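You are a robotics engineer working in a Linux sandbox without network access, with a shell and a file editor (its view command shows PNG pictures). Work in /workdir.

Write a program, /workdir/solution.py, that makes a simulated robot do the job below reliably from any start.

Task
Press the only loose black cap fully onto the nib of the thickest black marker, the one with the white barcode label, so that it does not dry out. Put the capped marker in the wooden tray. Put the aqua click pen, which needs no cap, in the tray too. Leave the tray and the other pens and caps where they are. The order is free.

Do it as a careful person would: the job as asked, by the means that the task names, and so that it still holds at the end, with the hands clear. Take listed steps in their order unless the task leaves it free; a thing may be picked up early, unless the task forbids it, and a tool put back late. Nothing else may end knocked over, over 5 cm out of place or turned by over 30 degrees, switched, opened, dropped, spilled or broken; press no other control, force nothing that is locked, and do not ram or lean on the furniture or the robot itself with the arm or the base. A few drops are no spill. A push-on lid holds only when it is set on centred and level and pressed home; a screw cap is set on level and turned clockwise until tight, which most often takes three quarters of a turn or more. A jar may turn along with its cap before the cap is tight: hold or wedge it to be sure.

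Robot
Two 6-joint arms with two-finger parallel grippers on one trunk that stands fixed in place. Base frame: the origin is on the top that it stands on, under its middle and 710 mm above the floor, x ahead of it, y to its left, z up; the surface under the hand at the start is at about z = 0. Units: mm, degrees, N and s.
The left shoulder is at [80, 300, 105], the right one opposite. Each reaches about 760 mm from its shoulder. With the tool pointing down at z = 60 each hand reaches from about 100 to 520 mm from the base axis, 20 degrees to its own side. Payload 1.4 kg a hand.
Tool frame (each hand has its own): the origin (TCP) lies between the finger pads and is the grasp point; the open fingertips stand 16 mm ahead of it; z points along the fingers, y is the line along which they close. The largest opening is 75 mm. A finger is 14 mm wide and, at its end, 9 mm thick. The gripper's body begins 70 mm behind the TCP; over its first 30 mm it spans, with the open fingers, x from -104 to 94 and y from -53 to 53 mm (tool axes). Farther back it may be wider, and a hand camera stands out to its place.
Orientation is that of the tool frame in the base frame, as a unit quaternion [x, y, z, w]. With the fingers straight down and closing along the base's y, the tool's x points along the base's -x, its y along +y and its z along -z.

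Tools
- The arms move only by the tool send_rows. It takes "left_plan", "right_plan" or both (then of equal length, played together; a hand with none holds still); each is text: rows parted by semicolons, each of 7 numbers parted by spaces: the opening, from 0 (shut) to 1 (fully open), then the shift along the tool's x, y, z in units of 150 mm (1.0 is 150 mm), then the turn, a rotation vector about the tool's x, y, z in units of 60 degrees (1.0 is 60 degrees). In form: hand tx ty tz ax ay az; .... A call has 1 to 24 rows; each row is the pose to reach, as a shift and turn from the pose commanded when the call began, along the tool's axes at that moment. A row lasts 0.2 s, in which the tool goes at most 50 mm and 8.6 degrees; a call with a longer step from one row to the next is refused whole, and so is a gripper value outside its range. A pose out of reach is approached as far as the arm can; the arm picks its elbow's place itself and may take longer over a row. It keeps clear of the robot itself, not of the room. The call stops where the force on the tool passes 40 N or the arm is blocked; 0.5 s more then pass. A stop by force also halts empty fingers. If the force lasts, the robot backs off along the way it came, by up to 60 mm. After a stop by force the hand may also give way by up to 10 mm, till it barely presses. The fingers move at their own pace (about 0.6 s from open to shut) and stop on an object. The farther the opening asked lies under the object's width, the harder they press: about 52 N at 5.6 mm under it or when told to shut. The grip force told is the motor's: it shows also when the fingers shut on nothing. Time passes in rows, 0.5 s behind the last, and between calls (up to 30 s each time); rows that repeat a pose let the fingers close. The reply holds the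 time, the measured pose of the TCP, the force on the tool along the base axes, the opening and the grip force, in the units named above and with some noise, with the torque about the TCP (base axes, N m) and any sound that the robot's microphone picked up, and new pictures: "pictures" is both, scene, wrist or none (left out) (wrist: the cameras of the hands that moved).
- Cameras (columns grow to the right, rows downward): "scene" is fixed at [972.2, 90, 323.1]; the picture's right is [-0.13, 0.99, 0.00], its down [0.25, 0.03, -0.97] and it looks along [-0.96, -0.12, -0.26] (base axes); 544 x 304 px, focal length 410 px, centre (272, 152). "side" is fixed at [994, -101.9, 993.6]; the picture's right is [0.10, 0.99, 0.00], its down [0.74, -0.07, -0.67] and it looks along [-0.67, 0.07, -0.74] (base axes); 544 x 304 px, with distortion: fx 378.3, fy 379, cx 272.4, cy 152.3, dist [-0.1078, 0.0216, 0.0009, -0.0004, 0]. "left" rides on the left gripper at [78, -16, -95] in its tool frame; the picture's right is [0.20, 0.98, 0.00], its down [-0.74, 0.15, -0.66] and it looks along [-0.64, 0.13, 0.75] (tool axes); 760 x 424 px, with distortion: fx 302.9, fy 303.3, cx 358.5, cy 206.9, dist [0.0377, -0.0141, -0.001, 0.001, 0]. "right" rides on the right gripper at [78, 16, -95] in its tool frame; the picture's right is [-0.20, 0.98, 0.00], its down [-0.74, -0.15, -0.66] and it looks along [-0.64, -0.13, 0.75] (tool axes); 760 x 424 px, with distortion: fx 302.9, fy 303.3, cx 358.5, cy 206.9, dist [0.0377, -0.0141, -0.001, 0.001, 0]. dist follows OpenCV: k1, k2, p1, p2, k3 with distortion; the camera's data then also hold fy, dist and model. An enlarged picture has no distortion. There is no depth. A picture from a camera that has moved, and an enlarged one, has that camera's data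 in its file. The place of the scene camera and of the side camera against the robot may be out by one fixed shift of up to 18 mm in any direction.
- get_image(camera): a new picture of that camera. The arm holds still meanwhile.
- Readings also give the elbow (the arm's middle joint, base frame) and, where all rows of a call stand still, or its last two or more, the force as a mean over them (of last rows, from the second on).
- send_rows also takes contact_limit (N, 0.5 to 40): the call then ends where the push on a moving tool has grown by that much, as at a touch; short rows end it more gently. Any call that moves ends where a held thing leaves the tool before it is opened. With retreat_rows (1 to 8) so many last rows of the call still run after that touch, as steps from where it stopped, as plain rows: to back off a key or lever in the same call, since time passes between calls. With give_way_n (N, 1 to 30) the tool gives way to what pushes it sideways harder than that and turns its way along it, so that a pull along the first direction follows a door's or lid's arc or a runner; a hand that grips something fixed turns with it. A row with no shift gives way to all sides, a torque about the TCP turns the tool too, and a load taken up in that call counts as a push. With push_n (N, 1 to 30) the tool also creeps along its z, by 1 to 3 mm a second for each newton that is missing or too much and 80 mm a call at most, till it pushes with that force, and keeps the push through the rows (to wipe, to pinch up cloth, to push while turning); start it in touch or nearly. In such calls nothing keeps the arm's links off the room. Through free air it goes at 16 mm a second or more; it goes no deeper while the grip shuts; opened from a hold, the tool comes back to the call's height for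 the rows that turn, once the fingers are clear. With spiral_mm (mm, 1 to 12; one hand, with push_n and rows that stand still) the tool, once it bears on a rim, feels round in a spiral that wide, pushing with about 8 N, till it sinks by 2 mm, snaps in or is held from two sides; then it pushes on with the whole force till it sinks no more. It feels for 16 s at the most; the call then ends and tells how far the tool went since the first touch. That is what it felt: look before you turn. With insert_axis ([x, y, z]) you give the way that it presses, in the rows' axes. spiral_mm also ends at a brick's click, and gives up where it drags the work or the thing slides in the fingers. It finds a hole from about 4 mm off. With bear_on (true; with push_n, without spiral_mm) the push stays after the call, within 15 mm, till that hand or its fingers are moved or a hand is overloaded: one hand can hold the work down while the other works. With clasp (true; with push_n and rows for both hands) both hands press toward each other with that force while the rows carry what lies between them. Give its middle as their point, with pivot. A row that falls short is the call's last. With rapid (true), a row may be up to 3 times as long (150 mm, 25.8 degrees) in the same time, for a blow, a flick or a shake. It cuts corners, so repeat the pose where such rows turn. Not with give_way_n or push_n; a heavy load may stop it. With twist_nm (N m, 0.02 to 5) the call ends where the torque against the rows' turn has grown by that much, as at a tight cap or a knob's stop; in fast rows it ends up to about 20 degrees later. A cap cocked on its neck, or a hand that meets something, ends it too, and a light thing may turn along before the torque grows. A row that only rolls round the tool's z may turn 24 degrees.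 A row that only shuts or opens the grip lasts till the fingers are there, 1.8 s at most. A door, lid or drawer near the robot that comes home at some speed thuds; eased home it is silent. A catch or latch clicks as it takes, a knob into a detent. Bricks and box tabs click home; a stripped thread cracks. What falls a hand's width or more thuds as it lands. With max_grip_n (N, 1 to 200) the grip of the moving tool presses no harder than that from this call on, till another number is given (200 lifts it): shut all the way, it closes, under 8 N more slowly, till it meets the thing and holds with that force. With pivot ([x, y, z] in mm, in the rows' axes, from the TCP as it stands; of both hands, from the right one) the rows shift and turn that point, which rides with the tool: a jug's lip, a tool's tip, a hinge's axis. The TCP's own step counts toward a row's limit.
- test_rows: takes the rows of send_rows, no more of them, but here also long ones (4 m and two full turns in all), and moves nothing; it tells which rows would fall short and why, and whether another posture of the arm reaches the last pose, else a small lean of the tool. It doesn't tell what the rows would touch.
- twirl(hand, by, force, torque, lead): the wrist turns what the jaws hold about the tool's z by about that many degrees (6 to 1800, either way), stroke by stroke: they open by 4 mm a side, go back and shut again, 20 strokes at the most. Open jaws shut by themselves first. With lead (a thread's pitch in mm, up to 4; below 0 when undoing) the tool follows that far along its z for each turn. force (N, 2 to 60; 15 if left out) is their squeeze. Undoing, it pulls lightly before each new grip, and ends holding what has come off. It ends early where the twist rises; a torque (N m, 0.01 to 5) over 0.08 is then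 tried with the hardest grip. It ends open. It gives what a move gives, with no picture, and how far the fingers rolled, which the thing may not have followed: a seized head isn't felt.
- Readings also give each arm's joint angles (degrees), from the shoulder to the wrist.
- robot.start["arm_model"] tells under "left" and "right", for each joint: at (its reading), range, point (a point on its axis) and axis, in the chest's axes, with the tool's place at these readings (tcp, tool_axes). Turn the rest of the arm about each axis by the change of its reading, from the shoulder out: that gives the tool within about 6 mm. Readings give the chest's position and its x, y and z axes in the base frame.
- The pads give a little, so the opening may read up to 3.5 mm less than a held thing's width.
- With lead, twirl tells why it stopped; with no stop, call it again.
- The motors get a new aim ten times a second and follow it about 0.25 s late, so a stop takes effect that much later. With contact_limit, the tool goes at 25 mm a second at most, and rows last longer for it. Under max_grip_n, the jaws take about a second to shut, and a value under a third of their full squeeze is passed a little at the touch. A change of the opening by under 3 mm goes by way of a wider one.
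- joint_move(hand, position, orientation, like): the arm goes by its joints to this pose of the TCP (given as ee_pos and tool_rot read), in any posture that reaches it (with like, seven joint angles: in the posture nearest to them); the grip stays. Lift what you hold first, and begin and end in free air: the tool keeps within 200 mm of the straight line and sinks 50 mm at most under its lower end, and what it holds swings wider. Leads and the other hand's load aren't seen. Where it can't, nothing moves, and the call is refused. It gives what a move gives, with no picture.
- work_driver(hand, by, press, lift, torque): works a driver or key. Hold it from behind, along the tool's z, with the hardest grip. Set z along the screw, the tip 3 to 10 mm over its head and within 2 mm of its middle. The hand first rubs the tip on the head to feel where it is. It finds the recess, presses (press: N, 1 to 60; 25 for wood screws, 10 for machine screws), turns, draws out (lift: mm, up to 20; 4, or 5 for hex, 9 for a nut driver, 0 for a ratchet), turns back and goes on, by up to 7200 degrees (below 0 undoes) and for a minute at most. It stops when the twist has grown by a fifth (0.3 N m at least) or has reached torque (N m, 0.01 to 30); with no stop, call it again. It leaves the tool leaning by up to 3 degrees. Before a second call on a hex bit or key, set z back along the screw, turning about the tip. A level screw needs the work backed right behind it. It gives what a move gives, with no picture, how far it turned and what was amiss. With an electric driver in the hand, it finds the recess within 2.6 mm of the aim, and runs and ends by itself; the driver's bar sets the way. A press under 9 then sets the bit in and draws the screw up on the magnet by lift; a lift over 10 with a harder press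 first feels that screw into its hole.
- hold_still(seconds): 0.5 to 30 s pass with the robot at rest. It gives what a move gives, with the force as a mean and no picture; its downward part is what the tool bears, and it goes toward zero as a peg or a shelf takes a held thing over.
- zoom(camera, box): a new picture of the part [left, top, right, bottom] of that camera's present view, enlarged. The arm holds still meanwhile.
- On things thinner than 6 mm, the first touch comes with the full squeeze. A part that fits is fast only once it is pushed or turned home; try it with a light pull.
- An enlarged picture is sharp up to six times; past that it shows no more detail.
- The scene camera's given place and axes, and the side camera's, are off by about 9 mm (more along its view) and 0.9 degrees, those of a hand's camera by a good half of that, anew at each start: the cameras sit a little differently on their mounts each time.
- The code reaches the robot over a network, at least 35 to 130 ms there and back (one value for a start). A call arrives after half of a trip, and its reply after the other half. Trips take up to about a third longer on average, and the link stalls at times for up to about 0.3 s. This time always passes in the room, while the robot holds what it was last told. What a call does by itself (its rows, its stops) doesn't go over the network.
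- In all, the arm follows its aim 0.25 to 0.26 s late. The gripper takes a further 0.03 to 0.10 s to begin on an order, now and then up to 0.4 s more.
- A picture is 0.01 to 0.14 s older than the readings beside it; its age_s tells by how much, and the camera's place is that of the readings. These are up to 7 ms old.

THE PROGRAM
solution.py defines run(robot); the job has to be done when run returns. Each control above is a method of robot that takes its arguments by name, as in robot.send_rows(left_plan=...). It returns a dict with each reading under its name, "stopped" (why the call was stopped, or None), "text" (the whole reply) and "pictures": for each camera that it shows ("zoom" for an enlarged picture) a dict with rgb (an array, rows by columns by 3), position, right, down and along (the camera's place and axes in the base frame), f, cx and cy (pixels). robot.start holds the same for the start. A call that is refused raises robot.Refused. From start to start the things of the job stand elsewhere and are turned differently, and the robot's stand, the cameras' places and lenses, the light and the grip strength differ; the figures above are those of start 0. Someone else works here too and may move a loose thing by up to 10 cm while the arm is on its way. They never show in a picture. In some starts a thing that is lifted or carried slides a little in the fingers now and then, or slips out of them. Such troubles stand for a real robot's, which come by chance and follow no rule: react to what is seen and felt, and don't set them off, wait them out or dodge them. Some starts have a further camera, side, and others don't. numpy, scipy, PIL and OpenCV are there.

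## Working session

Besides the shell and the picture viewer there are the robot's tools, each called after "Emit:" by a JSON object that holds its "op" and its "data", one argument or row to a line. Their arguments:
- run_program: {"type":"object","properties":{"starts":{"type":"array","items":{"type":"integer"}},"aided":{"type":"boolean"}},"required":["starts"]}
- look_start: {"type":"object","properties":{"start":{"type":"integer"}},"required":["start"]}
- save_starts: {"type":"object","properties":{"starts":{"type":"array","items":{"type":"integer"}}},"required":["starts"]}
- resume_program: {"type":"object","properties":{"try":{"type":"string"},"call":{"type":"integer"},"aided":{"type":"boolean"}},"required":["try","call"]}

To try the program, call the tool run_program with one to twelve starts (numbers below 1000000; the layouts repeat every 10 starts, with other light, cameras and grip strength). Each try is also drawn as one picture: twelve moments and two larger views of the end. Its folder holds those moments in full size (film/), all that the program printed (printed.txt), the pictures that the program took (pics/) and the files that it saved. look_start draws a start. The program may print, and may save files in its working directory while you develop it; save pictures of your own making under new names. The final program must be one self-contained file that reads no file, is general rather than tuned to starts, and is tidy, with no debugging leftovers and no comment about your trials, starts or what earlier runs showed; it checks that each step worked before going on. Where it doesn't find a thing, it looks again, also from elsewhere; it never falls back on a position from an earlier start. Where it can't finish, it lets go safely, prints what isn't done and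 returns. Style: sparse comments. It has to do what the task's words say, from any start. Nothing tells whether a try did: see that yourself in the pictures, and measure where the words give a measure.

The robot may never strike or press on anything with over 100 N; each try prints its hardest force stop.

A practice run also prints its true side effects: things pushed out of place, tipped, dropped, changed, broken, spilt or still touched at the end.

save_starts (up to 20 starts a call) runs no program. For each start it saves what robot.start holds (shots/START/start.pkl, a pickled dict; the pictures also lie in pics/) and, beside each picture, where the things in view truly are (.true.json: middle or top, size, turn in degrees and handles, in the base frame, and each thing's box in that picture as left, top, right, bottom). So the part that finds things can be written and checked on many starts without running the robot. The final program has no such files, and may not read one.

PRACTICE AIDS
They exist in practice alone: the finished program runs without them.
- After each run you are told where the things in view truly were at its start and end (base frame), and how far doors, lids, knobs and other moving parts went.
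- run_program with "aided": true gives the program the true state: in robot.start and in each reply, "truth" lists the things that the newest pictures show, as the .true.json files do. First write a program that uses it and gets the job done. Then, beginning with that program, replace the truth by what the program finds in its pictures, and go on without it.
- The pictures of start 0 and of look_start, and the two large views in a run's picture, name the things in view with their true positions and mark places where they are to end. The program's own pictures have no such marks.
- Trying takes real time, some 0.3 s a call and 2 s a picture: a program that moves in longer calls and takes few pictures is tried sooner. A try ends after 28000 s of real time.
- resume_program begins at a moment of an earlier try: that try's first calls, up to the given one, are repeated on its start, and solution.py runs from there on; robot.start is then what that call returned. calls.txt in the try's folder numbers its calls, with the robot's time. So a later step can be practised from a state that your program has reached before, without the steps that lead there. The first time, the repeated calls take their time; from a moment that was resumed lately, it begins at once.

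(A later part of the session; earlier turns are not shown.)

View /workdir/v/m.png

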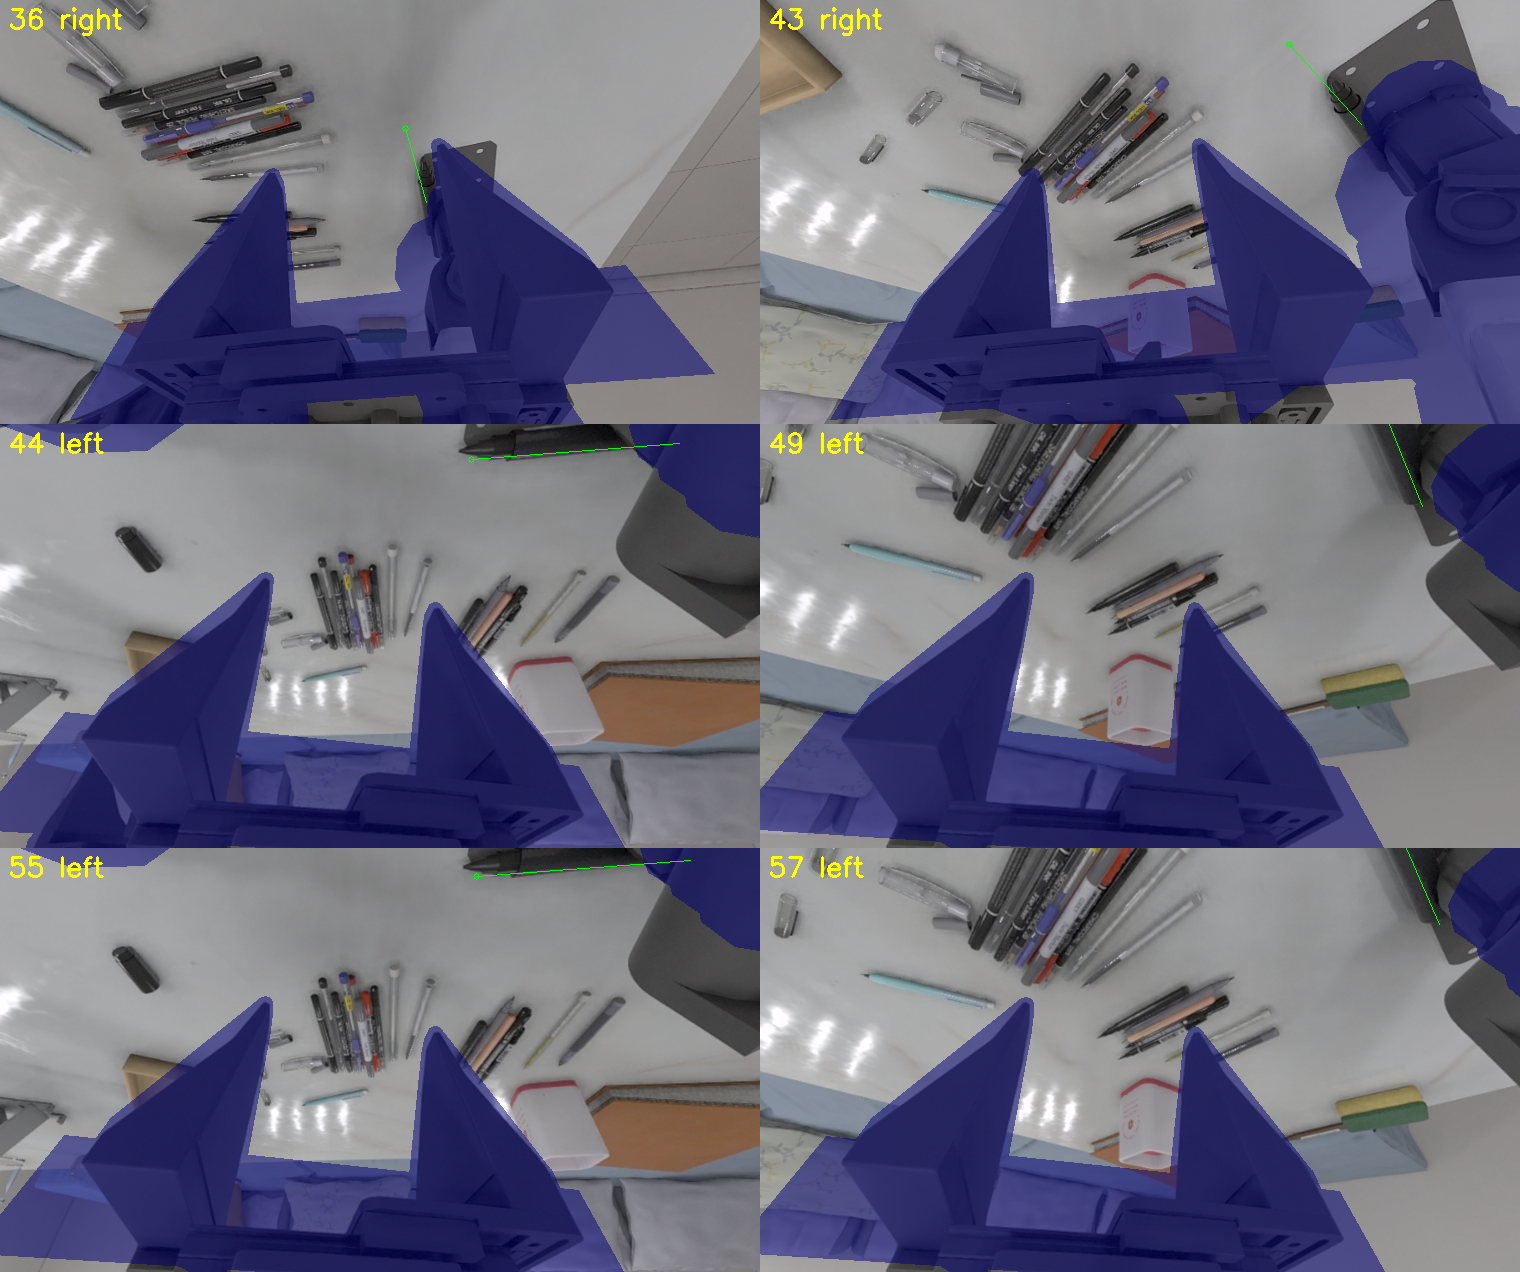

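```bash
cd /workdir && wc -l src/*.py dev.py && cat src/p1.py
```

```text
  306 src/p1.py
  500 src/p2.py
  227 src/p3.py
  464 src/p4.py
   74 dev.py
 1571 total
"""Cap the thick marker, then lay it and the aqua pen in the wooden tray. Units: mm, degrees, N."""
from dataclasses import dataclass
from itertools import islice, product

import cv2
import numpy as np
from scipy.ndimage import map_coordinates
from scipy.optimize import least_squares
from scipy.spatial.transform import Rotation as Rot

HANDS = ('left', 'right')
OTHER = {'left': 'right', 'right': 'left'}
SIDE = {'left': 1, 'right': -1}
UP = np.array([0, 0, 1.0])
FULL_OPENING = 75.0
CARRY_HEIGHT = 72.0


class Setback(Exception):
    """A step did not work; the job goes on from what is then seen and held."""


class NotFound(Setback):
    def __init__(self, thing):
        super().__init__(f'the {thing.name} is not found')
        self.thing = thing


# ---------------------------------------------------------------- geometry

def norm(v):
    return np.linalg.norm(v)


def unit(v):
    return np.asarray(v, float) / norm(v)


def level(v):
    return unit([v[0], v[1], 0])


def heading(azimuth):
    return np.array([np.cos(np.radians(azimuth)), np.sin(np.radians(azimuth)), 0])


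def turn(axis, degrees):
    return Rot.from_rotvec(unit(axis) * degrees, degrees=True).as_matrix()


def angle(a, b):
    return np.degrees(np.arccos(np.clip(unit(a) @ unit(b), -1, 1)))


def at_height(p, z):
    return np.array([p[0], p[1], z], float)


def triad(a, towards):
    a = unit(a)
    u = unit(towards - a * (a @ towards))
    return np.column_stack([a, u, np.cross(a, u)])


def pitched(sign, pitch):
    """Tool direction of a level axis between the pads; a positive pitch lowers the camera's side."""
    return sign * np.array([np.cos(np.radians(pitch)), 0, -np.sin(np.radians(pitch))])


def aligned(in_tool, direction, roll=0.0):
    """Tool rotation that takes in_tool to direction, the hand upright and then rolled about it."""
    if abs(in_tool[2]) > .9:
        return turn(direction, roll) @ triad(direction, heading(180)) @ triad(in_tool, heading(0)).T
    return turn(direction, roll) @ triad(direction, UP) @ triad(in_tool, -UP).T


# ---------------------------------------------------------------- arms

# Collision spheres (x, y, z, radius): the hand in its tool frame, the trunk in the base frame.
HAND_SPHERES = np.array([(-4, 0, 4, 19), (-27, 0, -49, 31), (-44, 0, -125, 38), (29, 0, -117, 22), (84, 0, -117, 27)]
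                        + [(x, y, z, r) for x, z, r in ((-68, -80, 33), (-22, -72, 37)) for y in (-32, 32)], float)
TRUNK_SPHERES = np.array([(0, 0, 28, 58)] + [(0, 0, z, 20) for z in range(90, 560, 25)], float)


def clearance(a, b):
    return (np.linalg.norm(a[:, None, :3] - b[:, :3], axis=2) - a[:, 3:] - b[:, 3]).min()


def parking_pose(hand):
    return np.array([290, 270 * SIDE[hand], 150.0]), aligned(pitched(1, 0), heading(180))


class Arm:
    def __init__(self, model, chest):
        self.live = [i for i, axis in enumerate(model['axis']) if norm(axis) > .5]
        self.home = np.array(model['at'])[self.live]
        self.low, self.high = np.array(model['range'])[self.live].T
        self.points = np.array(model['point'])[self.live] + chest
        self.axes = np.array([unit(model['axis'][i]) for i in self.live])
        self.tcp = np.array(model['tcp']) + chest
        self.tool = Rot.from_matrix(np.array(model['tool_axes']).T).as_matrix()
        self.base = at_height(self.points[0], 0)
        feet = [(self.base[0], side * self.base[1], z, 50) for side in (1, -1) for z in (20, 70)]
        self.fixtures = np.vstack([TRUNK_SPHERES, feet, [(self.base[0], -self.base[1], z, 51) for z in (110, 160)]])

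    def forward(self, q):
        """Tool position and rotation, and each joint's point and axis."""
        R, t, points, axes = np.eye(3), np.zeros(3), [], []
        turns = Rot.from_rotvec(self.axes * (q - self.home)[:, None], degrees=True).as_matrix()
        for point, axis, Q in zip(self.points, self.axes, turns):
            points.append(R @ point + t)
            axes.append(R @ axis)
            t, R = t + R @ (point - Q @ point), R @ Q
        return R @ self.tcp + t, R @ self.tool, np.array(points), np.array(axes)

    def solve(self, p, R, q=None):
        """Joint angles for a pose, and the degrees left to the nearest limit (below 0: out of reach)."""
        if q is None:
            wrist = p + R @ [-44, 0, -165] - self.base
            q = self.home.copy()
            q[0] = np.degrees(np.arctan2(wrist[1], wrist[0])) * self.axes[0, 2]
        for _ in range(40):
            p1, R1, points, axes = self.forward(q)
            error = np.r_[p - p1, 200 * Rot.from_matrix(R @ R1.T).as_rotvec()]
            if norm(error) < .1:
                return q, np.minimum(q - self.low, self.high - q).min()
            J = np.vstack([np.cross(axes, p1 - points).T, 200 * axes.T])
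            step = np.degrees(np.linalg.solve(J.T @ J + 100 * np.eye(6), J.T @ error))
            moved = np.clip(q + step * min(1, 25 / np.abs(step).max()), self.low, self.high)
            if norm(moved - q) < 1e-3:
                break
            q = moved
        return q, -1.0

    def spheres(self, q):
        p, R, points, _ = self.forward(q)
        links = np.vstack([np.linspace(points[1], points[2], 7), np.linspace(points[2], points[3], 7), points[4:]])
        return np.vstack([np.c_[p + HAND_SPHERES[:, :3] @ R.T, HAND_SPHERES[:, 3]],
                          np.c_[links, np.full(len(links), 51)]])

    def room(self, spheres):
        """Clearance of the hand from the trunk and from its own upper arm."""
        hand, links = np.split(spheres, [len(HAND_SPHERES)])
        return clearance(hand, np.vstack([self.fixtures, links[:5]]))

    def ease(self, p, R):
        """How freely the arm takes a pose: the lesser of joint margin and room for the hand."""
        q, margin = self.solve(p, R)
        return margin if margin < 0 else min(margin, self.room(self.spheres(q)))

    def sweep(self, q0, q1, pace):
        """Joint-space path, a row a step, with the tool's height changing evenly; and the spheres swept."""
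        count = 2
        while True:
            joints = np.linspace(q0, q1, count + 1)
            poses = [self.forward(q)[:2] for q in joints]
            heights = np.linspace(poses[0][0][2], poses[-1][0][2], count + 1)
            poses = [(at_height(p, z), R) for (p, R), z in zip(poses, heights)]
            excess = max(max(norm(b[0] - a[0]) / 36, np.degrees(Rot.from_matrix(a[1].T @ b[1]).magnitude()) / 6)
                         for a, b in zip(poses, poses[1:])) / pace
            if excess <= 1:
                return poses[1:], np.array([self.spheres(q) for q in joints[1:]])
            count = max(count + 1, int(count * excess))


class Rig:
    """The robot's controls in base-frame terms, with the latest readings."""

    def __init__(self, robot):
        self.robot = robot
        self.state = dict(robot.start)
        chest = np.array(self.state['chest position'])
        self.arms = {hand: Arm(self.state['arm_model'][hand], chest) for hand in HANDS}
        self.opening = dict.fromkeys(HANDS, 1.0)
        self.held = dict.fromkeys(HANDS)  # (thing, its axis in the tool frame)
        self.last_seen = {}
        self.sounds = []

    def pose(self, hand):
        return np.array(self.state[hand + '_ee_pos'], float), Rot.from_quat(self.state[hand + '_tool_rot']).as_matrix()

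    def joints(self, hand):
        return np.array(self.state[hand + '_joint angles'], float)[self.arms[hand].live]

    def gap(self, hand):
        return self.state[hand + '_finger_gap']

    def spheres(self, hand):
        return self.arms[hand].spheres(self.joints(hand))

    def pace(self, hand):
        return .6 if self.held[hand] else 1.0

    def note(self, reply):
        self.state.update(reply)
        self.sounds += [line for line in reply['text'].splitlines() if 'heard' in line]
        for hand in HANDS:
            if self.held[hand] and self.gap(hand) < .9 * self.held[hand][0].radius:
                thing = self.forget_hold(hand)
                raise Setback(f'the {thing.name} slipped from the {hand} hand')

    def held_axis(self, hand):
        return self.held[hand][1].to_base(*self.pose(hand))

    def forget_hold(self, hand):
        thing, axis = self.held[hand][0], self.held_axis(hand)
        self.last_seen[thing] = Axis.through(at_height(axis.at(thing.grip), thing.radius), axis.direction, thing.grip).settled(thing.grip)
        self.held[hand] = None
        return thing

    def play(self, paths, origins=None, **options):
        """Follow equally long lists of poses; returns whether a contact_limit ended it."""
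        origins = origins or {hand: self.pose(hand) for hand in paths}
        count = len(next(iter(paths.values())))
        for first in range(0, count, 24):
            plans = {}
            for hand, path in paths.items():
                p0, R0 = path[first - 1] if first else origins[hand]
                rows = [(self.opening[hand], *(R0.T @ (p - p0) / 150),
                         *(Rot.from_matrix(R0.T @ R).as_rotvec(degrees=True) / 60)) for p, R in path[first:first + 24]]
                plans[hand + '_plan'] = '; '.join(' '.join('%.5f' % v for v in row) for row in rows)
            self.note(self.robot.send_rows(**plans, **options))
            if self.state['stopped']:
                if 'contact_limit' in options:
                    return True
                raise Setback(self.state['stopped'])
        return False

    def glide(self, hand, p, R=None, step=25.0, **options):
        """Straight move."""
        p0, R0 = self.pose(hand)
        spin = Rot.from_matrix(np.eye(3) if R is None else R0.T @ R).as_rotvec()
        count = int(np.ceil(max(norm(p - p0) / step, np.degrees(norm(spin)) / 5, 1)))
        path = [(p0 + (p - p0) * t, R0 @ Rot.from_rotvec(spin * t).as_matrix()) for t in np.arange(1, count + 1) / count]
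        return self.play({hand: path}, **options)

    def travel(self, hand, p, R, room=50):
        """Rise, swing over clear of the trunk and the other arm, and come down."""
        arm = self.arms[hand]
        p0, R0 = self.pose(hand)
        height = max(p0[2], p[2], CARRY_HEIGHT)
        if arm.solve(at_height(p0, height), R0, self.joints(hand))[1] >= 0:
            self.rise(hand, height)
        else:
            self.rise(hand, CARRY_HEIGHT)
        goal, margin = arm.solve(at_height(p, height), R)
        if margin < 0:
            goal, margin = arm.solve(p, R)
        if margin < 0:
            raise Setback('a pose is out of reach')
        start = self.joints(hand)
        routes = [[start, goal]]
        for azimuth in (-25, 0):
            # Roll the wrist out in front, away from the trunk.
            via = arm.solve(at_height(arm.base + 330 * heading(azimuth * SIDE[hand]), height), R)[0]
            routes.append([start, np.r_[via[:5], start[5]], np.r_[via[:5], goal[5]], goal])
        tried = []
        for route in routes:
            legs = [arm.sweep(a, b, self.pace(hand)) for a, b in zip(route, route[1:])]
            swept = np.vstack([leg[1] for leg in legs])
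            tried.append((min(map(arm.room, swept)), sum((leg[0] for leg in legs), []), swept))
            if tried[-1][0] > min(10, arm.room(swept[0]), arm.room(swept[-1])) - 1:
                break
        _, path, swept = max(tried, key=lambda route: route[0])
        self.make_room(OTHER[hand], swept.reshape(-1, 4), p, room)
        self.play({hand: path})
        if norm(self.pose(hand)[0] - p) > 3:
            self.glide(hand, p, R)
        if norm(self.pose(hand)[0] - p) > 25:
            raise Setback(f'the {hand} arm fell short')

    def make_room(self, hand, swept, goal, room):
        """Draw an arm back to its corner, and on outwards, until it is clear of the swept spheres and the goal."""
        arm, start = self.arms[hand], self.joints(hand)
        corner = np.r_[arm.solve(*parking_pose(hand))[0][:5], start[5]]
        outwards = corner + np.eye(6)[0] * 80 * SIDE[hand] * arm.axes[0, 2]
        stops = np.vstack([np.linspace(start, corner, 6), np.linspace(corner, outwards, 9)[1:]])
        gaps = [min(clearance(arm.spheres(q), swept) - room, SIDE[hand] * (arm.forward(q)[0] - goal)[1] - 50, 0) for q in stops]
        stop = np.argmax(gaps - np.arange(len(stops)))
        if stop:
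            self.rise(hand, CARRY_HEIGHT)
            self.play({hand: arm.sweep(self.joints(hand), stops[stop], self.pace(hand))[0]})

    def rise(self, hand, height):
        p = self.pose(hand)[0]
        if p[2] < height - 8:
            self.glide(hand, at_height(p, height), step=15)

    def touch_down(self, hand, expected):
        """Lower the hand until it bears on something; returns how far above the expected height that is."""
        for limit in (4, 6, 6, 6):
            before = self.pose(hand)[0]
            touched = self.glide(hand, at_height(before, min(expected - 14, before[2] - 10)), step=3, contact_limit=limit)
            z = self.pose(hand)[0][2]
            if touched and (z < expected + 4 or z > before[2] - 1.5 and limit > 4):
                break
        return z - expected

    def grip(self, hand, gap):
        self.opening[hand] = gap / FULL_OPENING
        self.play({hand: [self.pose(hand)]})

    def picture(self, hand, box=None):
        if box is None:
            return self.robot.get_image(camera=hand)['pictures'][hand]
        return self.robot.zoom(camera=hand, box=[int(v) for v in box])['pictures']['zoom']
```

```bash
cd /workdir && cat src/p2.py
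```

```text
# ---------------------------------------------------------------- things

@dataclass
class Axis:
    """Where a long thing lies: its station 0 and the direction in which stations grow."""
    origin: np.ndarray
    direction: np.ndarray

    def at(self, station):
        return self.origin + np.multiply.outer(station, self.direction)

    def to_base(self, p, R):
        return Axis(p + R @ self.origin, R @ self.direction)

    def to_tool(self, p, R):
        return Axis(R.T @ (self.origin - p), R.T @ self.direction)

    def upright(self):
        return abs(self.direction[2]) > .9

    def settled(self, station):
        """Made exactly level, or exactly upright, about a station."""
        direction = UP * np.sign(self.direction[2]) if self.upright() else level(self.direction)
        return Axis.through(self.at(station), direction, station)

    def flipped(self, length):
        return Axis(self.at(length), -self.direction)

    def moved(self, shift):
        return Axis(self.origin + shift, self.direction)

    @staticmethod
    def through(point, direction, station):
        return Axis(point - station * direction, direction)


class Thing:
    """A turned body: (station, radius) profile, the station to grip, and where it is black or has a clip."""

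    def __init__(self, name, profile, grip, black=(), clip=(0, 0)):
        self.name, self.grip, self.black, self.clip = name, grip, black, clip
        self.profile = np.array(profile, float)
        self.length, self.radius = self.profile.max(0)


CAP = Thing('cap', [(0, 7.3), (32, 6.9), (32, 6.2), (37, 6.2), (38, 5.4)], 21, [(0, 38)], clip=(2.6, 29.5))
MARKER = Thing('marker', [(0, .9), (11.3, 3.55), (11.3, 4.5), (18.4, 5.3), (18.4, 6.36), (29.3, 6.36), (29.3, 8),
                          (121, 8), (122, 7.2)], 66, [(0, 32), (110, 122)])
CAPPED = Thing('capped marker', [(0, 5.4), (1, 6.2), (6, 6.2), (6, 6.9), (38, 7.3), (38, 8), (129.7, 8), (130.7, 7.2)],
               66, [(0, 40), (119, 131)], clip=(8.5, 35.4))
PEN = Thing('aqua pen', [(0, 5), (105, 5)], 52.5)
TRAY = Thing('tray', [(0, 12), (200, 12)], 100)
TRAY_WIDTH, TRAY_WALL = 110.0, 5.0
PEN_TINTED = 88.0
NECK, SHOULDER = 18.4, 29.3
# One finger's corners in the tool frame, y counted outwards from its pad.
FINGER = np.array([(6.5, 0, 15.5), (6.5, 2, 15.5), (0, 0, 15.5), (0, 2, 15.5), (-5.5, 0, 11), (-23, 0, -12), (5, 8, -14),
                   (-75, 0, -66), (5, 25, -50), (5, 25, -68), (5, 0, -68)])


def circle(centre, normal, radius, count):
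    _, u, v = triad(normal, np.eye(3)[np.argmin(np.abs(normal))]).T
    t = np.linspace(0, 2 * np.pi, count, endpoint=False)
    return centre + radius * (np.outer(np.cos(t), u) + np.outer(np.sin(t), v))


def finger_corners(p, R, gap, side):
    return p + ((FINGER + [0, gap / 2, 0]) * [1, side, 1]) @ R.T


# ---------------------------------------------------------------- pictures

class View:
    """A picture with its camera; valid marks the pixels that the robot does not hide."""

    def __init__(self, picture, position, white=1.0):
        self.rgb = np.asarray(picture['rgb'], np.float32) / np.float32(white)
        self.grey = self.rgb.mean(2)
        self.valid = np.ones(self.grey.shape, np.uint8)
        self.position = position
        self.axes = np.array([picture['right'], picture['down'], picture['along']], float)
        self.f = np.array([picture['f'], picture.get('fy', picture['f'])], float)
        self.c = np.array([picture['cx'], picture['cy']], float)
        self.dist = np.array(picture.get('dist', np.zeros(5)), float)

    def project(self, X):
        c = (np.asarray(X, float) - self.position) @ self.axes.T
        x, y = np.moveaxis(c[..., :2] / np.maximum(c[..., 2:], 1.0), -1, 0)
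        k1, k2, p1, p2, k3 = self.dist
        r2 = np.minimum(x * x + y * y, 2.5)
        gain = 1 + r2 * (k1 + r2 * (k2 + r2 * k3))
        near = r2 < 2.5
        return np.stack([x * gain + near * (2 * p1 * x * y + p2 * (r2 + 2 * x * x)),
                         y * gain + near * (2 * p2 * x * y + p1 * (r2 + 2 * y * y))], -1) * self.f + self.c

    def ray(self, uv):
        K = np.array([[self.f[0], 0, self.c[0]], [0, self.f[1], self.c[1]], [0, 0, 1]])
        xy = cv2.undistortPoints(np.array(uv, float).reshape(1, 1, 2), K, self.dist)[0, 0]
        return unit(np.r_[xy, 1] @ self.axes)

    def scale(self, point):
        """Pixels to a millimetre there."""
        return self.f[0] / max((point - self.position) @ self.axes[2], 30)

    def sees(self, uv, margin=2):
        h, w = self.grey.shape
        u, v = np.moveaxis(np.round(uv).astype(int), -1, 0)
        inside = (u >= margin) & (u < w - margin) & (v >= margin) & (v < h - margin)
        return inside & (self.valid[np.clip(v, 0, h - 1), np.clip(u, 0, w - 1)] > 0)

    def hide(self, points, grow=0.0):
        hull = cv2.convexHull(np.clip(self.project(points), -9999, 9999).astype(np.int32))
        cv2.fillConvexPoly(self.valid, hull, 0)
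        if grow:
            cv2.polylines(self.valid, [hull], True, 0, int(2 * grow * self.scale(points[0])) + 1)

    def hide_spheres(self, spheres):
        for *centre, radius in spheres:
            if (centre - self.position) @ self.axes[2] > .6 * radius:
                self.hide(circle(centre, centre - self.position, radius + 6, 12))

    def plan(self, image, centre, half, z, step, slant=1.7):
        """The image laid onto a level plane: grid points, values, and where they are seen well."""
        k = np.arange(-half, half + step, step)
        grid = np.stack(np.meshgrid(centre[0] + k, centre[1] + k, [z], indexing='ij'), -1)[:, :, 0]
        uv = self.project(grid)
        steep = np.linalg.norm(grid[..., :2] - self.position[:2], axis=-1) < slant * (self.position[2] - z)
        image = cv2.GaussianBlur(image, (0, 0), max(.35 * step * self.scale(at_height(centre, z)), .3))
        values = cv2.remap(image, uv.astype(np.float32), None, cv2.INTER_LINEAR, borderMode=cv2.BORDER_REPLICATE)
        return grid, values, self.sees(uv) & steep

    def covers(self, points, radius):
        """Whether the table around each point is in plain view."""
        around = points[:, None] + np.vstack([np.zeros(3), circle(0, UP, radius, 8)])
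        steep = np.linalg.norm((points - self.position)[:, :2], axis=1) < 1.3 * self.position[2]
        return steep & self.sees(self.project(around)).all(1)

    def brightness(self):
        return np.percentile(self.rgb[::3, ::3].max(2)[self.valid[::3, ::3] > 0], 65)

    def smooth(self):
        return cv2.GaussianBlur(self.rgb, (0, 0), 1.0) + 5

    def wood(self):
        r, g, b = cv2.split(self.smooth())
        return ((r > 1.33 * b) & (g > 1.12 * b) & (r > 1.05 * g) & (r < 1.6 * g) & (r > .2 * self.brightness())).astype(np.float32)

    def aqua(self):
        r, g, b = cv2.split(self.smooth())
        return np.log(np.minimum(g, b) / r) * ((b < 1.25 * g) & (g > .3 * self.brightness()))

    def clutter(self):
        """Whatever is not bare table; glare and soft shadows do not count."""
        rgb, bright = self.smooth(), self.brightness()
        value = np.minimum(rgb.max(2), bright)
        dent = cv2.morphologyEx(value, cv2.MORPH_BLACKHAT, np.ones((9, 9), np.uint8))
        return ((dent > .16 * bright) | (value < .35 * bright) | (rgb.max(2) > 1.3 * rgb.min(2))).astype(np.float32)


def slopes(grey, sigma):
    """Gradient of log brightness, scaled so that a sharp step reads its full height."""
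    log = cv2.GaussianBlur(np.log(grey + 15), (0, 0), sigma)
    return [cv2.Sobel(log, cv2.CV_32F, *order) * np.float32(np.hypot(sigma, .8) * 2.5 / 8) for order in ((1, 0), (0, 1))]


def best_shift(gradient, uv, normals, reach, stride=1):
    """The pixel shift that lays an outline best onto dark-to-light steps, and its score."""
    gx, gy = (np.pad(g, reach + 1) for g in gradient)
    k = np.arange(-reach, reach + 1, stride)
    du, dv = (m.ravel() for m in np.meshgrid(k, k))
    u, v = np.round(uv).astype(int).T[..., None] + reach + 1
    score = np.clip(gx[v + dv, u + du] * normals[:, :1] + gy[v + dv, u + du] * normals[:, 1:], -.3, .7).mean(0)
    i = np.argmax(score)
    return np.array([du[i], dv[i]]), score[i]


def mount_error(view, p, R, gap):
    """Shift of a hand's camera, in the tool frame, that puts the fingertips where they show."""
    log = cv2.GaussianBlur(np.log(view.grey + 15), (0, 0), .8)
    k = np.arange(-34, 34.1, .5)
    shifts = np.stack(np.meshgrid(k, k), -1).reshape(-1, 2)
    tips, seen = [], []
    for side in (1, -1):
        tip, root = (p + R @ [x, side * (gap / 2 + y), z] for x, y, z in ((6, 1, 15.5), (0, 3, 0)))
        apex = view.project(tip)
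        inward = unit(view.project(root) - apex)

        def patch(points):
            uv = apex + shifts[:, None] + np.array(points) @ [inward, [inward[1], -inward[0]]]
            return map_coordinates(log, [uv[..., 1], uv[..., 0]], order=1, mode='nearest').mean(1)

        around = [patch([(t, flank * (5 + .5 * t)) for t in (3, 8, 14)]) for flank in (1, -1)]
        inside = [patch([(2, 0)]), patch([(t, 0) for t in (6, 10, 16, 24)]), patch([(t, 0) for t in (34, 44, 54)])]
        above = patch([(-2, -1.5), (-2, 0), (-2, 1.5)])
        score = np.min(around + [above], 0) - np.max(inside, 0)
        best = np.argmax(score + .5 * (above - inside[0]))
        if score[best] < .2:
            return None
        tips.append(tip)
        seen.append(apex + shifts[best])
    found = least_squares(lambda t: (view.project(np.array(tips) - R @ t) - seen).ravel(), np.zeros(3))
    return found.x if norm(found.fun) < 6 and norm(found.x) < 20 else None


# ---------------------------------------------------------------- finding black things

def outline(view, thing, axis, step=1.0):
    """Silhouette of the black parts of a turned body: points, their stations, pixels and outward normals."""
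    a, to_camera = axis.direction, view.position - axis.origin
    _, u, n = triad(a, to_camera).T
    X, T, S = [], [], []
    for (s0, r0), (s1, r1) in zip(thing.profile[:-1], thing.profile[1:]):
        if s1 - s0 < 2:
            continue
        s, slope = np.arange(s0 + .5 * step, s1 - .3, step), (r1 - r0) / (s1 - s0)
        r = r0 + slope * (s - s0)
        cos = np.clip((r + slope * (to_camera @ a - s)) / (to_camera @ u), -1, 1)
        for side in (1, -1):
            m = np.outer(cos, u) + side * np.outer(np.sqrt(1 - cos ** 2), n)
            X.append(axis.at(s) + r[:, None] * m)
            T.append(a + slope * m)
            S.append(s)
    spokes = circle(0, a, 1, 32 if step >= 1 else 64)
    rings = [axis.at(s) + r * spokes for s, r in thing.profile]
    for (s, r), ring in zip(thing.profile, rings):
        every = 1 if r > 4 else 4
        X.append(ring[::every])
        T.append(np.cross(a, spokes)[::every])
        S.append(np.full(len(X[-1]), s))
    X, T, S = np.vstack(X), np.vstack(T), np.concatenate(S)
    uv = view.project(X)
    d = view.project(X + .05 * T) - uv
    N = np.stack([d[:, 1], -d[:, 0]], 1) / (np.linalg.norm(d, axis=1, keepdims=True) + 1e-12)
    N *= np.sign(np.sum(N * (uv - view.project(axis.at(S))), 1))[:, None]
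    probe = uv + N * .35 * view.scale(axis.at(thing.length / 2))
    flat = [view.project(ring).astype(np.float32) for ring in rings]
    keep = view.sees(uv, 3) & np.any([(S >= first) & (S <= last) for first, last in thing.black], 0)
    for pair in zip(flat, flat[1:]):
        hull = cv2.convexHull(np.vstack(pair), clockwise=False)[:, 0]
        edge, rel = np.roll(hull, -1, 0) - hull, probe[:, None] - hull
        keep &= (edge[:, 0] * rel[..., 1] - edge[:, 1] * rel[..., 0] < 0).any(1)
    return X[keep], S[keep], uv[keep], N[keep]


def find_edges(view, uv, N, reach, flank):
    """Offset along N of the best dark-to-light step, and its contrast over so many pixels to either side."""
    side = int(2 * flank)
    t = np.arange(-2 * np.ceil(reach) - 2 - side, 2 * np.ceil(reach) + 3 + side) / 2
    line, along = uv[:, None] + t[:, None] * N[:, None], np.stack([N[:, 1], -N[:, 0]], 1)[:, None]
    grey = sum(map_coordinates(view.grey, np.moveaxis(line + k * along, -1, 0)[::-1], order=1, mode='nearest')
               for k in (-1, 0, 1)) / 3
    slope, t = grey[:, side + 2:2 - side] - grey[:, side - 2:-side - 2], t[side:-side]
    peak = (slope >= np.roll(slope, 1, 1)) & (slope >= np.roll(slope, -1, 1))
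    peak[:, [0, -1]] = False
    contrast, broad = (peak * np.log((grey[:, side + k:grey.shape[1] - side + k] + 15) / (grey[:, side - k:-side - k] + 15))
                       for k in (4, side))
    i, k = np.arange(len(uv)), np.clip(np.argmax(contrast * np.exp(-.5 * (t / reach) ** 2), 1), 1, len(t) - 2)
    before, top, after = slope[i, k - 1], slope[i, k], slope[i, k + 1]
    offset = t[k] + .25 * np.clip((after - before) / np.maximum(2 * top - before - after, 1e-6), -1, 1)
    return offset, np.minimum(np.maximum(contrast, broad), 2.5 * contrast)[i, k]


def slide(view, thing, axis, span, reach, turns, depth=0.0):
    """Coarse match: shift and turn the silhouette of a span of stations across the line of sight."""
    middle = np.mean(span)
    sight = unit(axis.at(middle) - view.position)
    centre = axis.at(middle) + depth * sight
    px = view.scale(centre)
    gradient = [g * view.valid for g in slopes(view.grey, max(.5 * px, .8))]
    best = -1, axis
    for degrees in turns:
        direction = turn(sight, degrees) @ axis.direction
        _, S, uv, N = outline(view, thing, Axis.through(centre, direction, middle), 1.5)
        use = (S >= span[0]) & (S <= span[1])
        if use.sum() >= 10:
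            shift, score = best_shift(gradient, uv[use], N[use], int(reach * px), max(1, int(.6 * px)))
            point = view.position + view.ray(view.project(centre) + shift) * norm(centre - view.position)
            if score > best[0]:
                best = score, Axis.through(point, direction, middle)
    return best[1]


def fit(view, thing, axis, span, sigma=(6, 4), reach=2.0, step=1.0):
    """Fit a span of the silhouette (sigma: doubt of the guess, mm and degrees).

    Returns the axis, and for the outline points in view their stations and whether each found its edge.
    """
    middle = np.mean(span)
    centre0, direction0 = centre, direction = axis.at(middle), axis.direction
    px = view.scale(centre)
    prior = 1 / np.r_[np.full(3, sigma[0]), np.full(2, np.radians(sigma[1])), 1, 1] ** 2
    clip = np.zeros(2)
    for window in np.geomspace(max(reach * px, 2.5), 2.0, 7):
        X, S, uv, N = outline(view, thing, Axis.through(centre, direction, middle), step)
        X, S, uv, N = (v[(S >= span[0]) & (S <= span[1])] for v in (X, S, uv, N))
        if len(X) < 12:
            return axis, np.zeros(1), np.zeros(1, bool)
        # A clip may widen either flank.
        flank = (X - centre) @ np.cross(direction, view.position - centre)
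        on_clip = np.stack([flank > 0, flank < 0], 1) * ((S > thing.clip[0]) & (S < thing.clip[1]))[:, None] * px
        offset, contrast = find_edges(view, uv + N * (on_clip @ clip)[:, None], N, window, max(2, 2 * px))
        sways = circle(0, direction, 1, 4)[:2]
        moves = list(np.eye(3)) + [np.cross(np.cross(direction, sway), X - centre) for sway in sways]
        J = np.column_stack([np.sum((view.project(X + 1e-3 * m) - uv) * N, 1) * 1e3 for m in moves] + [on_clip])
        back, x = np.r_[centre0 - centre, sways @ direction0, -clip], np.zeros(7)
        for scale in np.geomspace(window, max(window / 6, .4), 5):
            w = np.clip((contrast - .15) / .35, 0, 1) / (1 + ((offset - J @ x) / scale) ** 2) ** 2 / max(scale, .8) ** 2
            x = np.linalg.solve(J.T @ (J * w[:, None]) + np.diag(prior), J.T @ (w * offset) + prior * back)
        centre, direction = centre + x[:3], unit(direction + x[3:5] @ sways)
        clip = np.clip(clip + x[5:], 0, 2.6)
        prior[5:] = 1
        prior[5 + np.argmin(clip)] = 1e4 if window < 3.5 else 1
    good = (np.abs(offset - J @ x) < max(1.0, .25 * px)) & (contrast > .25)
    return Axis.through(centre, direction, middle), S, good


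def black_candidates(view, thing, centre, half, count):
    """Match a top-down template of the thing over a square of the table; best (score, axis) first."""
    step = 1.5
    light = np.maximum(view.rgb.max(2) / view.brightness(), .7 * view.wood())
    grid, value, seen = view.plan(light.astype(np.float32), centre, half, thing.radius, step)
    # On and beside the arms' grey foot plates, only what is darker still counts.
    plate = (grid[..., 0] < 125) & (np.abs(grid[..., 1]) > 170)
    ground = cv2.morphologyEx(value, cv2.MORPH_CLOSE, np.ones((17, 17), np.uint8))
    value[plate] /= np.clip(1.3 * ground[plate], .3, 1)
    dark = np.where(seen, np.clip((.55 - value) / .2, 0, 1), .45).astype(np.float32)
    pad, size = int(thing.length / step), len(grid)
    dark = np.pad(dark, pad, constant_values=.45)

    def rails(first, last, spacing, beyond, sides):
        return [(s, side * max(np.interp(s, *thing.profile.T) + beyond, 0))
                for s in np.arange(first, last, spacing) for side in sides]

    (front, *rear), end = thing.black, thing.length
    best, azimuths = np.zeros_like(value), np.zeros_like(value)
    for azimuth in np.arange(0, 360 if rear else 180, 5):
        def mean(points, stretch=0):
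            offsets = (np.array(points) - [end / 2 - stretch, 0]) @ [heading(azimuth)[:2], heading(azimuth + 90)[:2]]
            return sum(dark[i:i + size, j:j + size] for i, j in np.round(offsets / step).astype(int) + pad) / len(points)

        def clear(points, stretch=0):
            return 1 - .7 * mean(points, stretch)

        score = mean(rails(front[0] + 4, front[1] - 2, 4, -2, (-1, 0, 1))) * clear([(-6, t) for t in (-4, 0, 4)])
        score *= clear(rails(0, end, 5, 6, [1])) * clear(rails(0, end, 5, 6, [-1]))
        beyond = [(end + 7, t) for t in (-4, 0, 4)]
        if rear:
            tail = rails(rear[0][0] + 3, end - 2, 3, -2.5, (-1, 0, 1))
            score *= np.max([(.3 + .7 * mean(tail, k)) * clear(beyond, k) for k in (-8, -4, 0, 4, 8)], 0)
            score *= 1 - .2 * mean(rails(front[1] + 6, front[1] + 36, 6, -9, [1]))
        else:
            score *= clear(beyond)
        azimuths[score > best] = azimuth
        best = np.maximum(best, score)
    found = []
    for _ in range(count):
        i = np.unravel_index(np.argmax(best), best.shape)
        found.append((best[i], Axis.through(grid[i], heading(azimuths[i]), end / 2)))
        best[np.linalg.norm(grid - grid[i], axis=-1) < 20] = 0
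    return found


def match(view, thing, axis, reach=4.0):
    """Fit the whole thing near a guess. Returns the share of its black outline that is borne out, and the axis."""
    whole, best = (0, thing.length), (0.0, axis)
    for depth in (0, -11, 11, -22, 22)[:5 if reach > 20 else 3]:
        guess = slide(view, thing, axis, whole, reach, (-6, -3, 0, 3, 6), depth)
        fitted, S, good = fit(view, thing, guess, whole, (10, 4))
        shares = [good[(S >= first) & (S <= last)] for first, last in thing.black]
        quality = sum(map(np.sum, shares)) / max(sum(map(len, shares)), 70)
        if quality > best[0]:
            best = quality, fitted
        if quality > .88:
            break
    return best


def black_sightings(view, thing, centre, half):
    found = []
    for score, axis in black_candidates(view, thing, centre, half, 4):
        if score > .35:
            quality, fitted = best_match(view, thing, axis)
            found.append((max(quality, .62 * score), fitted if quality > .55 else axis))
    return found


def best_match(view, thing, axis, reach=4.0, may_stand=False):
    """As match, with the thing tried both ways round, and the cap perhaps standing."""
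    guesses = [axis]
    if thing is CAP and may_stand:
        sight = axis.at(thing.length / 2) - view.position
        other = level(sight) if axis.upright() else UP
        height = thing.radius if axis.upright() else thing.length / 2
        guesses.append(Axis.through(view.position + sight * (height - view.position[2]) / sight[2], other, thing.length / 2))
    guesses += [guess.flipped(thing.length) for guess in guesses]
    quality, axis = max((match(view, thing, guess, reach) for guess in guesses), key=lambda m: m[0])
    at_rest = abs(axis.at(thing.length / 2)[2] - thing.radius) < 30 and (abs(axis.direction[2]) < .35 or axis.upright())
    return quality * at_rest, axis


# ---------------------------------------------------------------- finding coloured things

def pen_sightings(view, centre, half):
    """Long aqua patches; the colour is strong near the tip and fades towards the button."""
    grid, tint, seen = view.plan(view.aqua(), centre, half + 50, PEN.radius, 1.0, slant=2.6)
    tint = (tint - np.median(np.r_[tint[seen & (np.abs(tint) < .15)], 0])) * seen
    mask = cv2.morphologyEx((tint > .065).astype(np.uint8), cv2.MORPH_CLOSE, np.ones((5, 5), np.uint8))
    count, labels, stats, _ = cv2.connectedComponentsWithStats(mask)
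    found = []
    for k in range(1, count):
        if not 100 < stats[k, cv2.CC_STAT_AREA] < 2600 or np.sum(tint[labels == k] > .14) < 25:
            continue
        points = grid[labels == k]
        middle = points.mean(0)
        direction = level(np.linalg.svd(points - middle, full_matrices=False)[2][0])
        along, width = (points - middle) @ direction, 3.5 * np.std((points - middle) @ np.cross(UP, direction))
        if 3.5 < width < 22 and 2.5 * width < np.ptp(along) < 150:
            ends = np.array([along.min(), along.max()])
            beyond = np.round((middle + np.outer(ends + [-4, 4], direction) - grid[0, 0])[:, :2]).astype(int)
            whole = seen[tuple(np.clip(beyond, 0, len(seen) - 1).T)]
            if whole.sum() == 1:
                ends += ~whole * np.array([-1, 1]) * max(PEN_TINTED - np.ptp(along), 0)
            found.append((min(.45 + np.ptp(along) / 170, 1), Axis.through(middle + direction * ends.mean(), direction, PEN.grip)))
    return found


def tray_sightings(view, centre, half):
    """Match the tray's footprint; where the picture leaves its place open, the one nearest to centre wins."""
    step = 4.0
    wood = view.wood()
    grid, share, seen = view.plan(wood, centre, half + 130, TRAY.radius, step, slant=2.4)
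    k = np.arange(-36, 37) * step
    offsets = np.stack(np.meshgrid(k, k, [0], indexing='ij'), -1)[:, :, 0]
    best = .15, None
    for azimuth in range(0, 180, 4):
        outside = np.maximum(np.abs(offsets @ heading(azimuth)) - TRAY.length / 2,
                             np.abs(offsets @ heading(azimuth + 90)) - TRAY_WIDTH / 2) - 4
        score = sum(cv2.filter2D(signal * seen, -1, region / np.sum(outside < 0), borderType=cv2.BORDER_CONSTANT)
                    for signal, region in ((1.6 * share - .6, outside < 0), (-share, (outside > 3) & (outside < 26))))
        score -= 3e-4 * np.linalg.norm(grid - at_height(centre, TRAY.radius), axis=-1)
        i = np.unravel_index(np.argmax(score), score.shape)
        if score[i] > best[0]:
            best = score[i], Axis.through(grid[i], heading(azimuth), TRAY.grip)
    return [fit_tray(view, wood, best[1])] if best[1] else []


def fit_tray(view, wood, axis):
    """Fit the tray's box to the rim of the wood-coloured region. Returns the share of that rim on it, and the axis."""
    box = np.array([(x, y, z) for x in (-1, 1) for y in (-1, 1) for z in (-1, 1)]) * [TRAY.length / 2, TRAY_WIDTH / 2, TRAY.radius]
    frame = np.column_stack([axis.direction, np.cross(UP, axis.direction), UP])

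    def placed(x):
        return axis.at(TRAY.grip) + x[:3], Rot.from_rotvec(x[3:], degrees=True).as_matrix() @ frame

    def beyond(x, uv):
        """Distance of pixels outside the box's silhouette."""
        middle, R = placed(x)
        corners = view.project(middle + box @ R.T)
        on_hull = cv2.convexHull(corners.astype(np.float32), returnPoints=False)[:, 0]
        hull = corners[on_hull]
        edge = np.roll(hull, -1, 0) - hull
        normals = np.c_[edge[:, 1], -edge[:, 0]] / (np.linalg.norm(edge, axis=1, keepdims=True) + 1e-9)
        normals *= np.sign(np.sum(normals * (hull - hull.mean(0)), 1))[:, None]
        return np.sum((uv[:, None] - hull) * normals, 2).max(1) / view.scale(middle)

    mask = cv2.morphologyEx((wood * view.valid).astype(np.uint8), cv2.MORPH_OPEN, np.ones((5, 5), np.uint8))
    contours = [c[:, 0] for c in cv2.findContours(mask, cv2.RETR_EXTERNAL, cv2.CHAIN_APPROX_NONE)[0] if len(c) > 60]
    x = np.zeros(6)
    rim = np.vstack(contours + [np.zeros((1, 2))])[::4].astype(np.float32)
    rim = rim[beyond(x, rim) < 30]
    if len(rim) > 30:
        # Things in the tray cut bays into the region; only its convex outline counts.
        hull = cv2.convexHull(rim)
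        outer = np.array([cv2.pointPolygonTest(hull, point, True) < 5 for point in rim.tolist()])
        rim = rim[outer & np.all([view.sees(rim + step) for step in ((5, 0), (-5, 0), (0, 5), (0, -5))], 0)]
    if len(rim) < 30:
        return 0.0, axis
    doubt = np.array([30, 30, 8, 3, 3, 10])
    for scale in (8, 4, 2, 1.5):
        weights = 1 / (1 + (beyond(x, rim) / scale) ** 2) / np.sqrt(len(rim) / 40)
        x = least_squares(lambda y: np.r_[beyond(y, rim) * weights, y / doubt], x, x_scale=doubt).x
    middle, R = placed(x)
    probes = np.array([(a, b, 1) for a in np.linspace(-1, 1, 7) for b in (-1, 0, 1)]) * box[-1]
    in_view = view.sees(view.project(middle + probes @ R.T)).mean()
    return np.mean(np.abs(beyond(x, rim)) < 3) * min(.5 + in_view, 1), Axis.through(middle, R[:, 0], TRAY.grip)


def sightings(view, thing, centre, half):
    """What may be the thing within a square of the table: (quality, axis), best first."""
    if thing is TRAY:
        found = tray_sightings(view, centre, half)
    elif thing is PEN:
        found = pen_sightings(view, centre, half)
    else:
        found = black_sightings(view, thing, centre, half)
    places = [(quality, axis, axis.at(thing.grip)) for quality, axis in found]
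    return sorted(((quality, axis) for quality, axis, (x, y, _) in places if 40 < x < 680 and abs(y) < 500),
                  key=lambda sighting: -sighting[0])
```

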